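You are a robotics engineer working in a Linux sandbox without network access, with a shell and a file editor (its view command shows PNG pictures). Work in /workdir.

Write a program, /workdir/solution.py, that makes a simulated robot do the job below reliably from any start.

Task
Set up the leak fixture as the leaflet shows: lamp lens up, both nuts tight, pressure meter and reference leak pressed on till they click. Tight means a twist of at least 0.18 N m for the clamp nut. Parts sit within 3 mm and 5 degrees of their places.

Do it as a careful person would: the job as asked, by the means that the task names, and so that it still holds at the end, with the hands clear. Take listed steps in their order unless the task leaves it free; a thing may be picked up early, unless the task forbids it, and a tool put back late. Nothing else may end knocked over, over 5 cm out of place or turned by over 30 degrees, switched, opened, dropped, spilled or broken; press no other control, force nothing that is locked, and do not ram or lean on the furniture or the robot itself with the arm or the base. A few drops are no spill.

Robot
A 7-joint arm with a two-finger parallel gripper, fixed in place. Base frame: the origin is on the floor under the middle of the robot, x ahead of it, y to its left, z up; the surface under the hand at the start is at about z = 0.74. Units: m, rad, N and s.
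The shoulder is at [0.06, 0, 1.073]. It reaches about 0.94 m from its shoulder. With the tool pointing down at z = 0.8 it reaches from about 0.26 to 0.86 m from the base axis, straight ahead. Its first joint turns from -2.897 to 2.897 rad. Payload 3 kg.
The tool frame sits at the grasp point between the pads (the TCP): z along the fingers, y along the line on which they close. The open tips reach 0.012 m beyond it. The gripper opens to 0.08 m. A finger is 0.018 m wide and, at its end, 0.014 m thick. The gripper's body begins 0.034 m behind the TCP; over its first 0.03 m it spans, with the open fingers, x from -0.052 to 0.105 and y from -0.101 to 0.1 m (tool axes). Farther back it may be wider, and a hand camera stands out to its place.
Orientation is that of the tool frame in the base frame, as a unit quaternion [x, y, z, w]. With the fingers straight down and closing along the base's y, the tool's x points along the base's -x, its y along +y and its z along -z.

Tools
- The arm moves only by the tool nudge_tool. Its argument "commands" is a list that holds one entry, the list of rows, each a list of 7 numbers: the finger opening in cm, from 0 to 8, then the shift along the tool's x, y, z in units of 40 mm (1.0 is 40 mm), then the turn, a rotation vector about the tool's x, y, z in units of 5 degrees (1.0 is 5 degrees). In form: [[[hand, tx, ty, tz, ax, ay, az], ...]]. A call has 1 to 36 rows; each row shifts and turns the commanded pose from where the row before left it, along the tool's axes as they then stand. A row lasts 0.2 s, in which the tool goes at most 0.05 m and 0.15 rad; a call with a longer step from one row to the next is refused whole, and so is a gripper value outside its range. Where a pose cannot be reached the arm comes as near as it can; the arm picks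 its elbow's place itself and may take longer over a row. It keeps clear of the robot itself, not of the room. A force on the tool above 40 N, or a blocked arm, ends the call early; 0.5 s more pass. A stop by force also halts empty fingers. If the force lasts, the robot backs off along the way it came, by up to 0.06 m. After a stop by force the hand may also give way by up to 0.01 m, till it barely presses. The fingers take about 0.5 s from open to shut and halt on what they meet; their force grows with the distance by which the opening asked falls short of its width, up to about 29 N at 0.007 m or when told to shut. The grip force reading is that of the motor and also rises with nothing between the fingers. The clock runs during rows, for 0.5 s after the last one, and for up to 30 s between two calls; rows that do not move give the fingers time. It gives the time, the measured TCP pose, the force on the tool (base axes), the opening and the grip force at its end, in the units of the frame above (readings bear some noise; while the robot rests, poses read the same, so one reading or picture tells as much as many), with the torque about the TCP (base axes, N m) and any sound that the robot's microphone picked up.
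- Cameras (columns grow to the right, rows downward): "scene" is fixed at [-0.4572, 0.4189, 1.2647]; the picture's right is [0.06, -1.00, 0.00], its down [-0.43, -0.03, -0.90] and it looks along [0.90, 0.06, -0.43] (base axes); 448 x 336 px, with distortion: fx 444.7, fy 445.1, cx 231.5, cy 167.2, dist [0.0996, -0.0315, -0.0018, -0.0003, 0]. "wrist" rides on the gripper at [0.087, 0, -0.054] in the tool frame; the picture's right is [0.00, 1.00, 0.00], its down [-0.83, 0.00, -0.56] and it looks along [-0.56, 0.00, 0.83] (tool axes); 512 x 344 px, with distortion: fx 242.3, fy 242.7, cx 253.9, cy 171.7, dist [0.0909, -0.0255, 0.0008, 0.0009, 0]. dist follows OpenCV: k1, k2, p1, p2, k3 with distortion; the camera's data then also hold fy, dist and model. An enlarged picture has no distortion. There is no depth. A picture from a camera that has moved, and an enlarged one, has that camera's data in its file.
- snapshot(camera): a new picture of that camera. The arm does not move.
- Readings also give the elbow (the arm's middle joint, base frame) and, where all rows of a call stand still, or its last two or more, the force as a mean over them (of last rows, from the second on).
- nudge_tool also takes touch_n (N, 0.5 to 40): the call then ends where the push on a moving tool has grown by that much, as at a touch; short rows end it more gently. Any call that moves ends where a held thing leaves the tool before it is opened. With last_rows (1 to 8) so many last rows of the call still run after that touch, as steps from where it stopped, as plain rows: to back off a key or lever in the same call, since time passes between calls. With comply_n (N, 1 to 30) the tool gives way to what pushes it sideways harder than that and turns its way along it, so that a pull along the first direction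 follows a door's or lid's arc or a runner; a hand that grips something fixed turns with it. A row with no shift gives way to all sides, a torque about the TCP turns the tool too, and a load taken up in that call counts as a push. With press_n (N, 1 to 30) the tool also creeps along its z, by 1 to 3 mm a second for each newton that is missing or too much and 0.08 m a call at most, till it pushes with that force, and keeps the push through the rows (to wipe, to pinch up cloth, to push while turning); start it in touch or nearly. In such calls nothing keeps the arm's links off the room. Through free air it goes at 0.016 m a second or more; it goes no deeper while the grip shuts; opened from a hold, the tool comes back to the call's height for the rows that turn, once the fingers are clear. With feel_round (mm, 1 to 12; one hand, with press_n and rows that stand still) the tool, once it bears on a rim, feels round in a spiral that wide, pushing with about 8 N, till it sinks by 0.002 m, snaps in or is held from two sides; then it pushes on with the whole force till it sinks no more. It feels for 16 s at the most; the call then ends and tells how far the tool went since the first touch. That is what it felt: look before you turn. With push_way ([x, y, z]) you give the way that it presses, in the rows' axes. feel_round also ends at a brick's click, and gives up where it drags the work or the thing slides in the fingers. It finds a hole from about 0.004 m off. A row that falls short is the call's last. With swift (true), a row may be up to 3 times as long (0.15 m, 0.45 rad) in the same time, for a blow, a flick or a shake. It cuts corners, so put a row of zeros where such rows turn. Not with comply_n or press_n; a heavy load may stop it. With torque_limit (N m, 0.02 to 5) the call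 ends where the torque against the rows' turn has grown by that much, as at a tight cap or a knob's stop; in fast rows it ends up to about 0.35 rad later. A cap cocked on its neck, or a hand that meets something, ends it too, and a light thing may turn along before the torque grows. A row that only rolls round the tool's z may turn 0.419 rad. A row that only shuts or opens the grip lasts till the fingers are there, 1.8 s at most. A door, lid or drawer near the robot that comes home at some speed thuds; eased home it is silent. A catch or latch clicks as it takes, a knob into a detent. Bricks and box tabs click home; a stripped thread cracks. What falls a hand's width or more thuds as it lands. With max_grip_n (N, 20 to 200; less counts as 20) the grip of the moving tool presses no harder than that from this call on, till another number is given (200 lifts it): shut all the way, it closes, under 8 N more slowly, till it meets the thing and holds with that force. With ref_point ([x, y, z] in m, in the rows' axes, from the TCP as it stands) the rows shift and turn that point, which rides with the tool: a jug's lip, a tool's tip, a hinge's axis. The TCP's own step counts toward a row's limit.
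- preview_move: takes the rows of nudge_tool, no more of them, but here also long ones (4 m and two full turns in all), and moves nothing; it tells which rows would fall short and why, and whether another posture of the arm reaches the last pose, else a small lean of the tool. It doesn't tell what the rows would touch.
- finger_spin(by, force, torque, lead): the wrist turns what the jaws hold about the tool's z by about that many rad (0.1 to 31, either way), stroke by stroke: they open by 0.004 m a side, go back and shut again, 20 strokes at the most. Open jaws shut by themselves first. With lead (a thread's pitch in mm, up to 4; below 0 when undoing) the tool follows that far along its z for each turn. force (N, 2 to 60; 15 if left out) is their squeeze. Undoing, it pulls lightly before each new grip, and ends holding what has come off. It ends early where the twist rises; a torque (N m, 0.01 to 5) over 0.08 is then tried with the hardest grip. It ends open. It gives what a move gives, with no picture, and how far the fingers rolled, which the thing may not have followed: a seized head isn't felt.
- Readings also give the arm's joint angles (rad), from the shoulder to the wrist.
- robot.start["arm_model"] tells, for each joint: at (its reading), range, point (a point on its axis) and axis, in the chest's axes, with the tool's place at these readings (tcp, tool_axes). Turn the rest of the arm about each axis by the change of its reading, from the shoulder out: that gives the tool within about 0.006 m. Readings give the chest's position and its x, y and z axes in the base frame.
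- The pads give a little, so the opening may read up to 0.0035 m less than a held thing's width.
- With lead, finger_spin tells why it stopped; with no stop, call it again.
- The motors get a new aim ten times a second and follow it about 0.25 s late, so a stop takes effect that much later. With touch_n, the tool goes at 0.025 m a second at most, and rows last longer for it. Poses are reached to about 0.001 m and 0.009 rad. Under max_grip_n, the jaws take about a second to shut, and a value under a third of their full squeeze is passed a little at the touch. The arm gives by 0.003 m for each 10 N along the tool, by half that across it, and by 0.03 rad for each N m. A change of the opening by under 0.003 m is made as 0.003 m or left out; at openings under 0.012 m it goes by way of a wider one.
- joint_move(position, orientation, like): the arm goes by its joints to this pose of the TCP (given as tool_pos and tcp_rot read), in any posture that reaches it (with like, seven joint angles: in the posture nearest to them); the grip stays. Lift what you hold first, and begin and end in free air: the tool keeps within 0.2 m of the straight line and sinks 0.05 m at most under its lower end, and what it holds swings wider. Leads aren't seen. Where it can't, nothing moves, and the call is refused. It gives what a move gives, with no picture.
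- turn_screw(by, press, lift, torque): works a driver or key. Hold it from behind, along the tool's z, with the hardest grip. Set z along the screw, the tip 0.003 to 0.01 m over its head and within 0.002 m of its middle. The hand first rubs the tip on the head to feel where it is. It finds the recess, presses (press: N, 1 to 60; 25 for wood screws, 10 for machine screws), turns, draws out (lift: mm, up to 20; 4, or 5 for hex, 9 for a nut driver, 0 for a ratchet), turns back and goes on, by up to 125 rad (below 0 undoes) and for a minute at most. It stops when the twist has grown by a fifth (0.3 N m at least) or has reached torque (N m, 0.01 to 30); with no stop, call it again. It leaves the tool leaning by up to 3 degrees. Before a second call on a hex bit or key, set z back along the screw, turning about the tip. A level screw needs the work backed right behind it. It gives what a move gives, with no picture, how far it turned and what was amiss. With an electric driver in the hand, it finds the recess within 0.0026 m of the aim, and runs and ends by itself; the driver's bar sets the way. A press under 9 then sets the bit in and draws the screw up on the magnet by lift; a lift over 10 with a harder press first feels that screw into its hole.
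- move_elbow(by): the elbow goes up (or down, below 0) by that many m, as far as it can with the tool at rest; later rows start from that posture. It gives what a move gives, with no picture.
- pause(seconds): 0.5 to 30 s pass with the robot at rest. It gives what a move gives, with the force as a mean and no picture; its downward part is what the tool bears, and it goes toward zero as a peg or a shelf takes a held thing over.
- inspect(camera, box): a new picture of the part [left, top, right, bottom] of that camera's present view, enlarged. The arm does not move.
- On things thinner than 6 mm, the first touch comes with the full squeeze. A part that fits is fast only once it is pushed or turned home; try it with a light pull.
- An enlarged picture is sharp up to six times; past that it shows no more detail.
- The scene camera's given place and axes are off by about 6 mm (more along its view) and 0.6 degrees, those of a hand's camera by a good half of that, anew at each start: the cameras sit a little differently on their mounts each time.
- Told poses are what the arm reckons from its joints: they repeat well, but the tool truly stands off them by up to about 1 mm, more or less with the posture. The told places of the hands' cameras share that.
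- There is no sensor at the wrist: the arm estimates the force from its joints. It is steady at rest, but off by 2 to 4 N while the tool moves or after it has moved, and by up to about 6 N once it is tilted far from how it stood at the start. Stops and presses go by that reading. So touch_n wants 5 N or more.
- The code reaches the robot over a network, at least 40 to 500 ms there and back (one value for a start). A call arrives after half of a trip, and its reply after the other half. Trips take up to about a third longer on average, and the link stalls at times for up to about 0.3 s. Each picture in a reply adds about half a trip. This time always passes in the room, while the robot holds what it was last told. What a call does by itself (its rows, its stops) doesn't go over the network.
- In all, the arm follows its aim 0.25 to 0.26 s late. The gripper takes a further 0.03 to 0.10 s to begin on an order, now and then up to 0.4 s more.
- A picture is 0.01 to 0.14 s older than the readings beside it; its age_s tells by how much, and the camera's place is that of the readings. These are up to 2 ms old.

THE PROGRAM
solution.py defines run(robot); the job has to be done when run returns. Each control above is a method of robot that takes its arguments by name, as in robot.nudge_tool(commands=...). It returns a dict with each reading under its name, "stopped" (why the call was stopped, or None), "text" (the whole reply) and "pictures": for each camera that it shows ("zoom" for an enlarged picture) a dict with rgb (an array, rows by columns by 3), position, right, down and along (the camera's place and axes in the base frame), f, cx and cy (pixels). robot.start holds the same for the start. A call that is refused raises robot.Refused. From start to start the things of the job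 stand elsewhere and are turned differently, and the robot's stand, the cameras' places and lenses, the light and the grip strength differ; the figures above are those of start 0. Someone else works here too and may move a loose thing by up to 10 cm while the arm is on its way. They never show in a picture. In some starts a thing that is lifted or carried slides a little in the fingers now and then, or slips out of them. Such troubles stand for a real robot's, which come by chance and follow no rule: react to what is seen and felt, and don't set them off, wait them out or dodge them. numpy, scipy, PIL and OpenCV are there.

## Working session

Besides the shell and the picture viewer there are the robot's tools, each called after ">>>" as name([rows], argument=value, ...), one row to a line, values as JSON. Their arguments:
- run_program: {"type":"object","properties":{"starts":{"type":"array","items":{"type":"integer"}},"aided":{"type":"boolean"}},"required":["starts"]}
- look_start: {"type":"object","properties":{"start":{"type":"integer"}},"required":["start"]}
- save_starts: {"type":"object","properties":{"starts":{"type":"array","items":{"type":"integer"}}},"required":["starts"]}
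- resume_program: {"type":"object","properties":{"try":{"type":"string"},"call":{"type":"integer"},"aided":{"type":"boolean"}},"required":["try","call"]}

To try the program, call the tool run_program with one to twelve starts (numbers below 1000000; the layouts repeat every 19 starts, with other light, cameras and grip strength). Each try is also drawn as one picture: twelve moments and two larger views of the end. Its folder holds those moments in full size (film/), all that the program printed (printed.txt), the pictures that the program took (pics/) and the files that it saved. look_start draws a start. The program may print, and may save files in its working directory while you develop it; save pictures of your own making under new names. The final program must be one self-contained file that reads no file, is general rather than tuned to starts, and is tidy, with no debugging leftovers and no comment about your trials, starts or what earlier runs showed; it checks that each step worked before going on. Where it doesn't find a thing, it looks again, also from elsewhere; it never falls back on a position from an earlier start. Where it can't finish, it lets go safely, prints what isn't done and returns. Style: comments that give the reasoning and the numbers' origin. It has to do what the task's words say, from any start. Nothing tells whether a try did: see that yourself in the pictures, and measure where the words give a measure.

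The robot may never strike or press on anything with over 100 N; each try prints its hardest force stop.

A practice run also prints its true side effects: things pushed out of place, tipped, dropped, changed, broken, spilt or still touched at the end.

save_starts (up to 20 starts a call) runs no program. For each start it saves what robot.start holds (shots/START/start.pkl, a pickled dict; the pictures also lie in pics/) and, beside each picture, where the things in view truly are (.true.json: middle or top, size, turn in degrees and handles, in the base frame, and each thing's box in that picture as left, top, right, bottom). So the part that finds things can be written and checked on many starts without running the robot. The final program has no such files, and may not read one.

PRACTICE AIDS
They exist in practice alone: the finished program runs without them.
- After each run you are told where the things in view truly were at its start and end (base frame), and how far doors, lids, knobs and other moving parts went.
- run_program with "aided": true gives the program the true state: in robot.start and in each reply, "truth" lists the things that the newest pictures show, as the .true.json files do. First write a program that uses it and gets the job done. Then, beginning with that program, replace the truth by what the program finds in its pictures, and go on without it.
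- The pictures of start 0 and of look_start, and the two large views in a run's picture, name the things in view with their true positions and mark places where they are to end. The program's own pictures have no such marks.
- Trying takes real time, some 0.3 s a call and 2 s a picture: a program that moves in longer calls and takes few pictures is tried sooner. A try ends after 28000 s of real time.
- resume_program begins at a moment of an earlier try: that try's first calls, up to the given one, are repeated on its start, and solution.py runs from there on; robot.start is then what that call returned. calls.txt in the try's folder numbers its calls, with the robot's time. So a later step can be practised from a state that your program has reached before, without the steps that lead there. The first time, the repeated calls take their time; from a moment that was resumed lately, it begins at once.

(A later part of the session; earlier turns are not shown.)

```bash
cd /workdir; ls -R runs/002_start9; cat runs/002_start9/calls.txt; python3 -c "
import cv2,glob,numpy as np
fs=sorted(glob.glob('runs/002_start9/pics/*zoom*.png'));print(fs)
I=[cv2.resize(cv2.imread(f),(600,480)) for f in fs]
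cv2.imwrite('tmp/a.png',np.vstack([np.hstack(I[i*3:i*3+3]) for i in range(3)]))
"
```

```text
runs/002_start9:
calls.txt
film
film.png
pics
printed.txt
solution.py

runs/002_start9/film:
00_0s.png
01_0s.png
02_0s.png
03_0s.png
04_0s.png
05_0s.png
06_1s.png
07_1s.png
08_1s.png
09_1s.png
10_1s.png
11_1s.png

runs/002_start9/pics:
000_scene.json
000_scene.png
000_wrist.json
000_wrist.png
001_zoom.json
001_zoom.png
002_zoom.json
002_zoom.png
003_zoom.json
003_zoom.png
004_zoom.json
004_zoom.png
005_zoom.json
005_zoom.png
006_zoom.json
006_zoom.png
007_zoom.json
007_zoom.png
008_zoom.json
008_zoom.png
009_zoom.json
009_zoom.png
010_zoom.json
010_zoom.png
1 0.1 s inspect
2 0.2 s inspect
3 0.3 s inspect
4 0.3 s inspect
5 0.4 s inspect
6 0.5 s inspect
7 0.6 s inspect
8 0.7 s inspect
9 0.8 s inspect
10 0.9 s inspect
['runs/002_start9/pics/001_zoom.png', 'runs/002_start9/pics/002_zoom.png', 'runs/002_start9/pics/003_zoom.png', 'runs/002_start9/pics/004_zoom.png', 'runs/002_start9/pics/005_zoom.png', 'runs/002_start9/pics/006_zoom.png', 'runs/002_start9/pics/007_zoom.png', 'runs/002_start9/pics/008_zoom.png', 'runs/002_start9/pics/009_zoom.png', 'runs/002_start9/pics/010_zoom.png']
```

View /workdir/tmp/a.png

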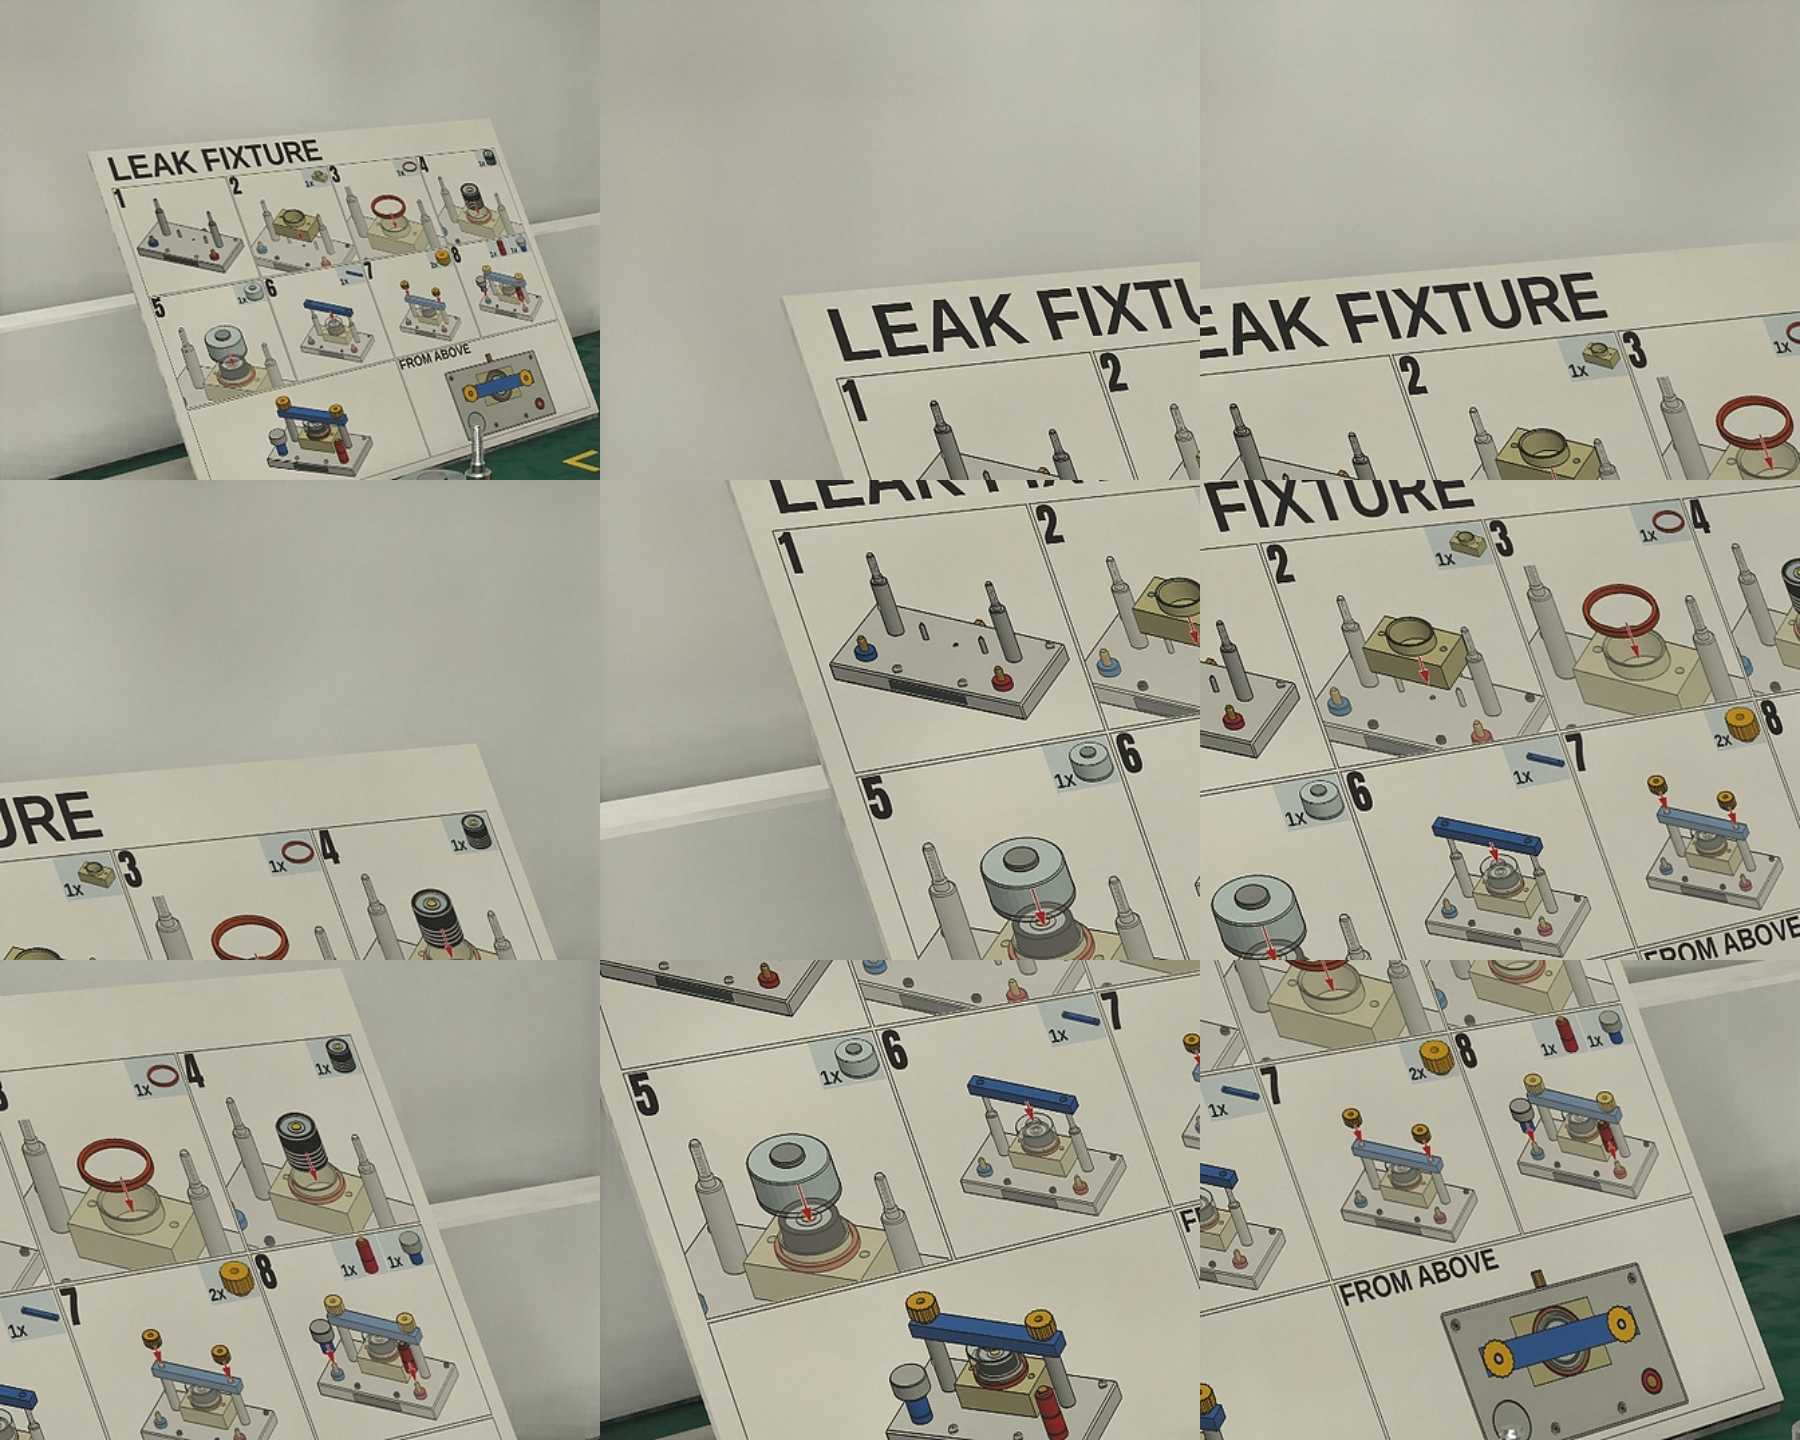

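```bash
cd /workdir
cat > lib.py <<'EOF'
import numpy as np, cv2, pickle, json
from scipy.spatial.transform import Rotation as Rot
def ray(p,uv):
    uv=np.atleast_2d(np.asarray(uv,float))
    K=np.array([[p['f'],0,p['cx']],[0,p.get('fy',p['f']),p['cy']],[0,0,1]])
    d=np.array(p.get('dist',np.zeros(5)),float)
    n=cv2.undistortPoints(uv.reshape(-1,1,2),K,d).reshape(-1,2)
    return n[:,:1]*np.array(p['right'])+n[:,1:]*np.array(p['down'])+np.array(p['along'])
def onz(p,uv,z):
    r=ray(p,uv);o=np.array(p['position']);return o+r*((z-o[2])/r[:,2:])
def proj(p,X):
    X=np.atleast_2d(X)-np.array(p['position'])
    c=np.stack([X@np.array(p['right']),X@np.array(p['down']),X@np.array(p['along'])],1)
    x,y=c[:,0]/c[:,2],c[:,1]/c[:,2]
    k1,k2,p1,p2,k3=p.get('dist',np.zeros(5));r2=x*x+y*y;g=1+k1*r2+k2*r2*r2+k3*r2**3
    return np.stack([p['f']*(x*g+2*p1*x*y+p2*(r2+2*x*x))+p['cx'],p.get('fy',p['f'])*(y*g+p1*(r2+2*y*y)+2*p2*x*y)+p['cy']],1)
def ortho(p,x0,x1,y0,y1,z,res):
    xs=np.arange(x0,x1,res);ys=np.arange(y1,y0,-res)
    X,Y=np.meshgrid(xs,ys);uv=proj(p,np.stack([X.ravel(),Y.ravel(),np.full(X.size,z)],1)).reshape(X.shape+(2,)).astype(np.float32)
    return cv2.remap(p['rgb'],uv[...,0],uv[...,1],cv2.INTER_LINEAR)
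def tile(I,n,size=None):
    if size: I=[cv2.resize(i,size,interpolation=cv2.INTER_AREA if i.shape[1]>size[0] else cv2.INTER_CUBIC) for i in I]
    h=max(i.shape[0] for i in I);w=max(i.shape[1] for i in I)
    I=[cv2.copyMakeBorder(i,0,h-i.shape[0],0,w-i.shape[1],cv2.BORDER_CONSTANT) for i in I]
    while len(I)%n: I.append(I[0]*0)
    return np.vstack([np.hstack(I[k:k+n]) for k in range(0,len(I),n)])
def save(f,rgb): cv2.imwrite(f,np.ascontiguousarray(rgb[...,::-1]))
EOF
python3 -c "
from lib import *
I=[]
for i in range(19):
    d=pickle.load(open(f'shots/{i}/start.pkl','rb'))
    o=ortho(d['pictures']['scene'],-0.1,1.1,-0.1,1.1,0.74,0.003)
    for k in range(12):
        cv2.line(o,(int(k*.1/.003),395),(int(k*.1/.003),400),(255,0,0));cv2.line(o,(0,int(k*.1/.003)),(5,int(k*.1/.003)),(255,0,0))
    cv2.putText(o,str(i),(10,20),0,.7,(255,255,0),2);I.append(o)
save('tmp/a.png',tile(I,5))
d=pickle.load(open(f'shots/9/start.pkl','rb'))
print(onz(d['pictures']['wrist'],[[797-512,871-688],[871-512,815-688]],0.768))
"
```

```text
[[0.45382068 0.48634615 0.768     ]
 [0.34165575 0.59546644 0.768     ]]
```

View /workdir/tmp/a.png

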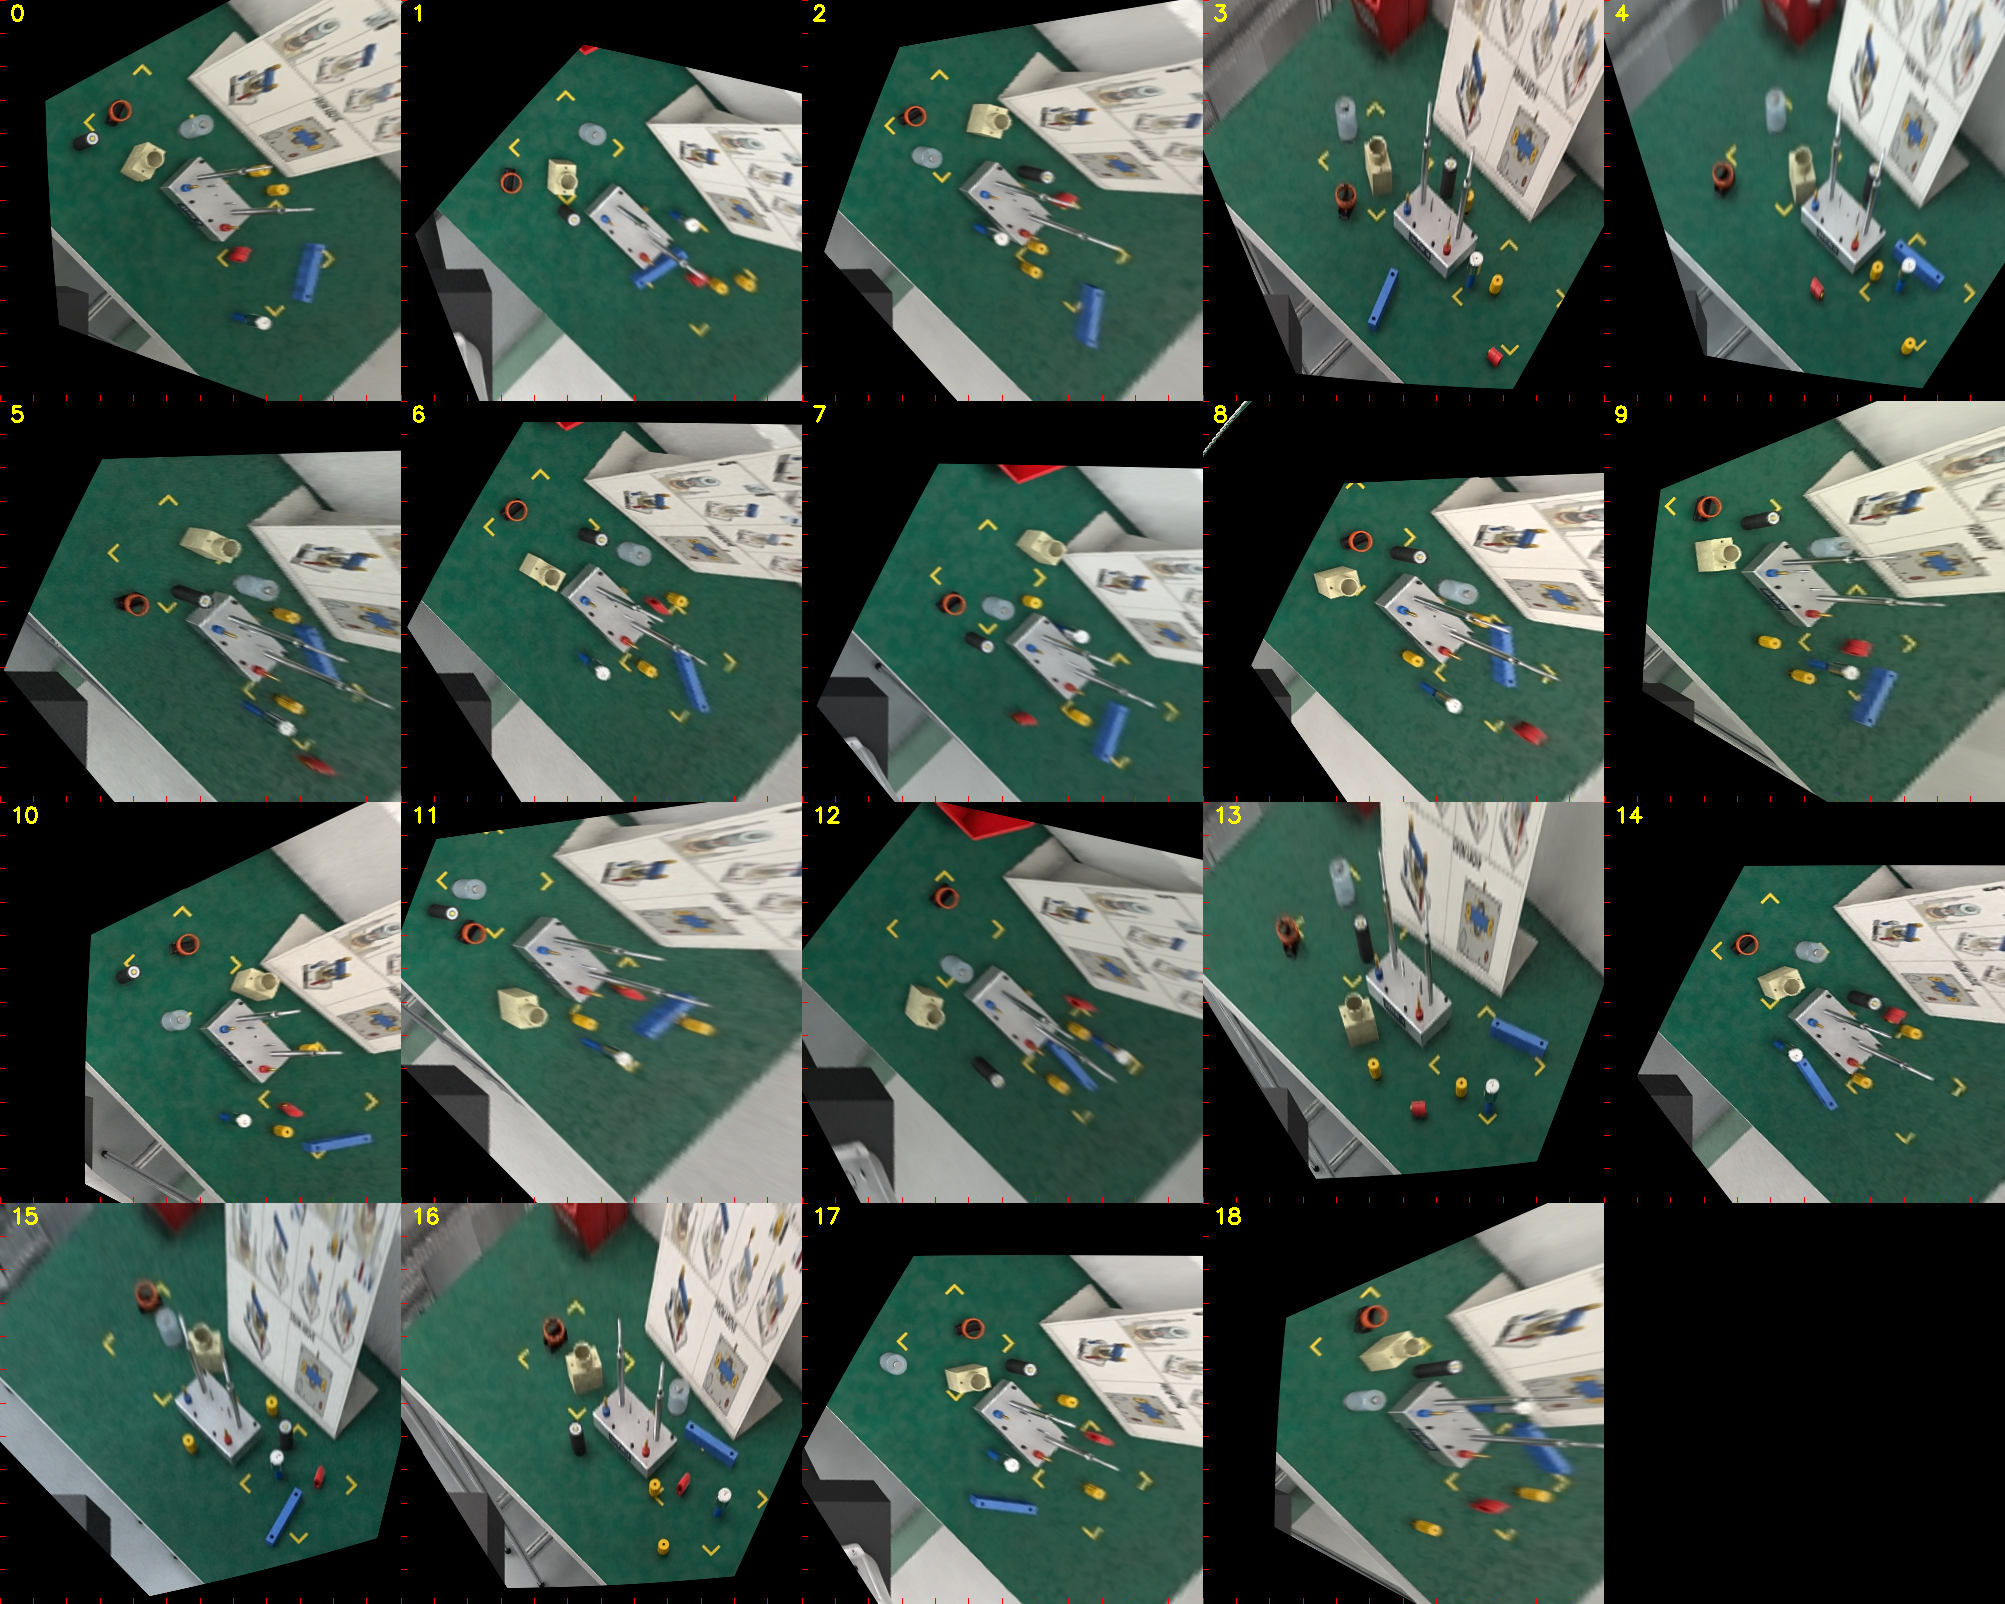

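```bash
cd /workdir; cat > solution.py <<'EOF'
import numpy as np, pickle, time
from scipy.spatial.transform import Rotation as Rot
def run(robot):
    s=robot.start
    T={t['name']:t for t in s['truth']}
    R0=Rot.from_quat(s['tcp_rot']).as_matrix();p0=np.array(s['tool_pos'])
    w=s['pictures']['wrist']
    Rc=R0.T@np.stack([w['right'],w['down'],w['along']],1);pc=R0.T@(w['position']-p0)
    log=[]
    def down(az,pitch=0):
        return Rot.from_euler('z',az,degrees=True).as_matrix()@Rot.from_euler('y',-pitch,degrees=True).as_matrix()@np.diag([-1,1,-1.])
    def look(name,X,az,pitch,d,zs,py=120):
        R=down(az,pitch)
        v=np.array([0,(py-w['cy'])/w['f'],1]);v/=np.linalg.norm(v)
        p=np.array(X)-R@Rc@v*d-R@pc
        try:
            t=time.time()
            r=robot.joint_move(position=p.tolist(),orientation=Rot.from_matrix(R).as_quat().tolist())
        except robot.Refused as e:
            print(name,p,'refused',e);return
        print(name,p.round(4),r['tool_pos'],r['joint angles'],r['clock'],r['stopped'],list(r['pictures']),round(time.time()-t,2))
        t=time.time()
        q=robot.snapshot(camera='wrist');log.append((name,r,q))
        for z in zs:
            hw=256/z;hh=172/z
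            q=robot.inspect(camera='wrist',box=[int(w['cx']-hw),int(max(0,py-hh)),int(w['cx']+hw),int(py+hh)]);log.append((name,r,q))
        print('pics',time.time()-t)
    F=[0.425,0.568,0.77]
    look('fix',F,45,0,0.30,[2])
    look('fix',F,45,-20,0.28,[2])
    look('fix',F,-30,0,0.30,[2])
    look('fix',F,120,0,0.30,[2])
    look('fix',[0.425,0.568,0.8],45,40,0.28,[2])
    for n,az in [('nylon nest',70),('seal ring',70),('deck lamp',70),('test bell',50),('clamp bar',20),('pressure meter',30),('reference leak',30),('clamp nut',40)]:
        c=T[n]['centre']
        look(n,c,az,0,0.24,[4 if n!='clamp bar' else 2])
    c=T['reference leak']['centre']
    look('leak',c,-31,25,0.22,[5])
    look('leak',c,149,0,0.22,[5])
    look('meter',T['pressure meter']['centre'],10,35,0.22,[5])
    look('nut',T['clamp nut']['centre'],40,-20,0.2,[6])
    r=robot.nudge_tool(commands=[[[8,0,0,-0.5,0,0,0]]])
    print(r['text']);print(r.keys(),r['pictures'].keys())
    print(robot.snapshot(camera='wrist').keys())
    print(robot.preview_move(commands=[[[8,-20,0,0,0,0,0]]]))
    pickle.dump(log,open('log.pkl','wb'))
EOF
```

```text
(no output)
```

>>> run_program(starts=[9], aided=true)

```text
start 9: the program ran to its end; ended at 45 s after 50 calls; force stops 0; side effects: none; picture: runs/003_start9/film.png
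truly, at the start (base frame, m): nylon nest middle [0.2, 0.648, 0.758], turned -83.0 degrees; seal ring middle [0.18, 0.784, 0.755], turned 167.0 degrees; deck lamp middle [0.321, 0.746, 0.757], turned 149.0 degrees; test bell middle [0.533, 0.671, 0.755], turned -103.0 degrees; clamp bar middle [0.679, 0.237, 0.747], turned -116.0 degrees; pressure meter middle [0.518, 0.33, 0.759], turned 40.0 degrees; reference leak middle [0.618, 0.383, 0.751], turned 59.0 degrees; clamp nut middle [0.457, 0.299, 0.75], turned 175.0 degrees; clamp nut middle [0.36, 0.398, 0.75], turned -97.0 degrees
truly, at the end (base frame, m): nylon nest middle [0.2, 0.648, 0.758], turned -83.0 degrees; seal ring middle [0.18, 0.784, 0.755], turned 167.0 degrees; deck lamp middle [0.321, 0.746, 0.757], turned 149.0 degrees; test bell middle [0.533, 0.671, 0.755], turned -103.0 degrees; clamp bar middle [0.679, 0.237, 0.747], turned -116.0 degrees; pressure meter middle [0.518, 0.33, 0.759], turned 40.0 degrees; reference leak middle [0.618, 0.383, 0.751], turned 59.0 degrees; clamp nut middle [0.457, 0.299, 0.75], turned 175.0 degrees; clamp nut middle [0.36, 0.398, 0.75], turned -97.0 degrees; leaflet middle [0.703, 0.745, 0.873], turned -46.0 degrees; seal rest middle [0.18, 0.784, 0.746], turned 77.0 degrees
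e: [0.09, 0.26, -0.23]
opening: 0.0799
grip_force: 0.0
joint angles: [1.497, 0.565, -0.686, 1.873, 0.419, 1.215, -0.094]
elbow: [0.129, 0.2189, 1.3059]
joints allow a turn about the tool's z of: [2.443, -3.84]
chest position: [-0.0001, -0.0, 1.0729]
chest axes: [[1.0, 0.0, 0.0001], [0.0, 1.0, 0.0], [-0.0001, 0.0, 1.0]]
dict_keys(['stopped', 'text', 'clock', 'tool_pos', 'tcp_rot', 'force', 'torque', 'opening', 'grip_force', 'joint angles', 'elbow', "joints allow a turn about the tool's z of", 'chest position', 'chest axes', 'truth', 'pictures']) dict_keys([])
dict_keys(['stopped', 'text', 'taken', 'truth', 'pictures'])
{'stopped': None, 'text': 'would fall short: row 1 (row 1: the arm is stretched; short by 0.614 m and 0.0 rad; no clear posture reaches the last pose from here)', 'would fall short': 'row 1 (row 1: the arm is stretched; short by 0.614 m and 0.0 rad; no clear posture reaches the last pose from here)', 'truth': [{'name': 'nylon nest', 'centre': [0.2, 0.648, 0.758], 'size': [0.088, 0.058, 0.037], 'yaw': -83.0, 'tilt': 0, 'foot_top_z': [0.74, 0.777]}, {'name': 'seal ring', 'centre': [0.18, 0.784, 0.755], 'size': [0.059, 0.059, 0.005], 'yaw': 167.0, 'tilt': 0, 'foot_top_z': [0.753, 0.758]}, {'name': 'deck lamp', 'centre': [0.321, 0.746, 0.757], 'size': [0.042, 0.042, 0.034], 'yaw': 149.0, 'tilt': 0, 'foot_top_z': [0.74, 0.774]}, {'name': 'test bell', 'centre': [0.533, 0.671, 0.755], 'size': [0.058, 0.058, 0.03], 'yaw': -103.0, 'tilt': 0, 'foot_top_z': [0.74, 0.77]}, {'name': 'clamp bar', 'centre': [0.679, 0.237, 0.747], 'size': [0.172, 0.024, 0.014], 'yaw': -116.0, 'tilt': 0, 'foot_top_z': [0.74, 0.754]}, {'name': 'pressure meter', 'centre': [0.518, 0.33, 0.759], 'size': [0.038, 0.038, 0.039], 'yaw': 40.0, 'tilt': 0, 'foot_top_z': [0.74, 0.779]}, {'name': 'reference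 leak', 'centre': [0.618, 0.383, 0.751], 'size': [0.022, 0.022, 0.044], 'yaw': 59.0, 'tilt': 91, 'foot_top_z': [0.739, 0.762]}, {'name': 'clamp nut', 'centre': [0.457, 0.299, 0.75], 'size': [0.032, 0.032, 0.02], 'yaw': 175.0, 'tilt': 0, 'foot_top_z': [0.74, 0.76]}, {'name': 'clamp nut', 'centre': [0.36, 0.398, 0.75], 'size': [0.032, 0.032, 0.02], 'yaw': -97.0, 'tilt': 0, 'foot_top_z': [0.74, 0.76]}, {'name': 'leaflet', 'centre': [0.703, 0.745, 0.873], 'size': [0.42, 0.193, 0.265], 'yaw': -46.0, 'tilt': 0, 'foot_top_z': [0.74, 1.005]}, {'name': 'seal rest', 'centre': [0.18, 0.784, 0.746], 'size': [0.07, 0.03, 0.013], 'yaw': 77.0, 'tilt': 0, 'foot_top_z': [0.74, 0.753]}], 'pictures': {}}
```

```bash
cd /workdir; head -50 runs/003_start9/printed.txt | cut -c1-220; python3 -c "
from lib import *
L=pickle.load(open('runs/003_start9/log.pkl','rb'))
Z=[q['pictures']['zoom'] for n,r,q in L if 'zoom' in q['pictures']]
print(L[1][2]['text'],{k:(v if k!='rgb' else v.shape) for k,v in Z[0].items()})
print({k:(v if k!='rgb' else v.shape) for k,v in L[0][2]['pictures']['wrist'].items()})
print(L[0][2]['text'])
save('tmp/a.png',tile([cv2.resize(z['rgb'],None,fx=1.5,fy=1.5,interpolation=cv2.INTER_CUBIC) for z in Z[:6]],2))
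save('tmp/b.png',tile([z['rgb'] for z in Z[6:]],3))
"
```

```text
fix [0.4062 0.5489 0.9945] [0.4062, 0.5488, 0.9947] [0.545, 0.426, 0.527, 1.752, -0.243, 1.031, 0.375] 1.8 None [] 2.63
pics 2.722705841064453
fix [0.46218665 0.60486027 0.97014172] refused it found no way there; nothing moved
fix [0.4017 0.5812 0.9945] [0.4013, 0.5807, 0.9944] [1.478, 0.508, -0.525, 1.634, 0.278, 1.079, 1.398] 4.5 None [] 3.08
pics 2.817410469055176
fix [0.4386 0.5449 0.9945] [0.4387, 0.5445, 0.9944] [0.431, 0.501, 0.63, 1.681, -0.328, 1.073, -0.93] 8.6 None [] 4.54
pics 3.441823720932007
fix [0.3211 0.4638 0.9454] [0.321, 0.4631, 0.9458] [1.855, 0.194, -0.567, 2.569, 0.866, -0.311, -0.37] 12.1 None [] 4.46
pics 2.762326955795288
nylon nest [0.1988 0.644  0.9269] [0.1994, 0.6441, 0.9276] [1.408, 0.49, -0.058, 1.765, 0.031, 0.888, 0.117] 14.7 None [] 2.6
pics 2.914543628692627
seal ring [0.1788 0.78   0.9239] [0.1785, 0.7807, 0.9242] [1.431, 1.005, -0.023, 0.881, 0.017, 1.255, 0.192] 17.1 None [] 1.75
pics 1.4999890327453613
deck lamp [0.3198 0.742  0.9259] [0.32, 0.7412, 0.9259] [1.246, 0.977, -0.024, 0.93, 0.023, 1.237, 0.003] 18.4 None [] 0.94
pics 1.4127678871154785
test bell [0.53047703 0.66770772 0.92393962] refused it found no way there; nothing moved
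clamp bar [0.6752 0.2354 0.9159] [0.6755, 0.2362, 0.9159] [0.452, 0.508, -0.096, 1.77, 0.059, 0.867, -0.024] 21.5 None [] 2.39
pics 3.106797218322754
pressure meter [0.5145 0.3278 0.9279] [0.5141, 0.3287, 0.9281] [0.742, 0.23, -0.115, 2.169, 0.04, 0.744, 0.077] 23.1 None [] 1.16
pics 1.7098736763000488
reference leak [0.6145 0.3808 0.9199] [0.6146, 0.3805, 0.9201] [0.688, 0.541, -0.099, 1.707, 0.065, 0.897, 0.038] 25.5 None [] 2.33
pics 1.3162856101989746
clamp nut [0.3569 0.3952 0.9189] [0.356, 0.3949, 0.9194] [0.885, 0.077, 0.042, 2.414, -0.002, 0.648, 0.236] 27.7 None [] 1.53
pics 1.9579236507415771
leak [0.5661 0.414  0.8888] [0.5661, 0.4136, 0.8891] [1.307, 0.599, -0.599, 1.909, -0.176, 0.623, 1.494] 30.3 None [] 1.83
pics 1.6871418952941895
leak [0.6152 0.3849 0.9014] [0.6152, 0.3848, 0.9011] [0.408, 0.588, 0.229, 1.693, -0.164, 0.88, -1.897] 35.8 None [] 3.79
pics 1.7912585735321045
meter [0.4358 0.3153 0.8842] [0.4357, 0.3152, 0.8841] [1.792, 0.494, -0.815, 2.286, 2.318, -0.175, -1.415] 40.3 None [] 2.89
pics 1.7386507987976074
nut [0.4025 0.4335 0.8702] [0.4022, 0.4331, 0.8699] [1.503, 0.585, -0.679, 1.902, 0.44, 1.173, -0.108] 43.8 None [] 2.1
pics 2.045596122741699
clock: 44.8
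tool_pos: [0.4073, 0.4373, 0.8891]
tcp_rot: [-0.336, 0.926, -0.059, -0.163]
force: [2.4, 0.6, 2.0]
torque: [0.09, 0.26, -0.23]
opening: 0.0799
grip_force: 0.0
joint angles: [1.497, 0.565, -0.686, 1.873, 0.419, 1.215, -0.094]
elbow: [0.129, 0.2189, 1.3059]
joints allow a turn about the tool's z of: [2.443, -3.84]
chest position: [-0.0001, -0.0, 1.0729]
chest axes: [[1.0, 0.0, 0.0001], [0.0, 1.0, 0.0], [-0.0001, 0.0, 1.0]]
dict_keys(['stopped', 'text', 'clock', 'tool_pos', 'tcp_rot', 'force', 'torque', 'opening', 'grip_force', 'joint angles', 'elbow', "joints allow a turn about the tool's z of", 'chest position', 'chest axes', 'truth', 'pi
dict_keys(['stopped', 'text', 'taken', 'truth', 'pictures'])
{'stopped': None, 'text': 'would fall short: row 1 (row 1: the arm is stretched; short by 0.614 m and 0.0 rad; no clear posture reaches the last pose from here)', 'would fall short': 'row 1 (row 1: the arm is stretched; 
2.05 times; it has an f, cx and cy of its own {'position': array([0.3453, 0.4871, 1.0479]), 'right': array([-0.7063,  0.7079,  0.0016]), 'down': array([0.587 , 0.5845, 0.5603]), 'along': array([ 0.3957,  0.3966, -0.8284]), 'f': 496.2, 'cx': 258.1, 'cy': 275.1, 'age_s': 0.031, 'rgb': (346, 512, 3)}
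{'position': array([0.3455, 0.4871, 1.0479]), 'right': array([-0.7068,  0.7074,  0.0012]), 'down': array([0.5866, 0.5851, 0.5599]), 'along': array([ 0.3954,  0.3965, -0.8286]), 'f': 242.3, 'cx': 253.9, 'cy': 171.7, 'fy': 242.7, 'dist': array([ 0.0909, -0.0255,  0.0008,  0.0009,  0.    ]), 'model': 'radial', 'age_s': 0.031, 'rgb': (344, 512, 3)}
taken
```

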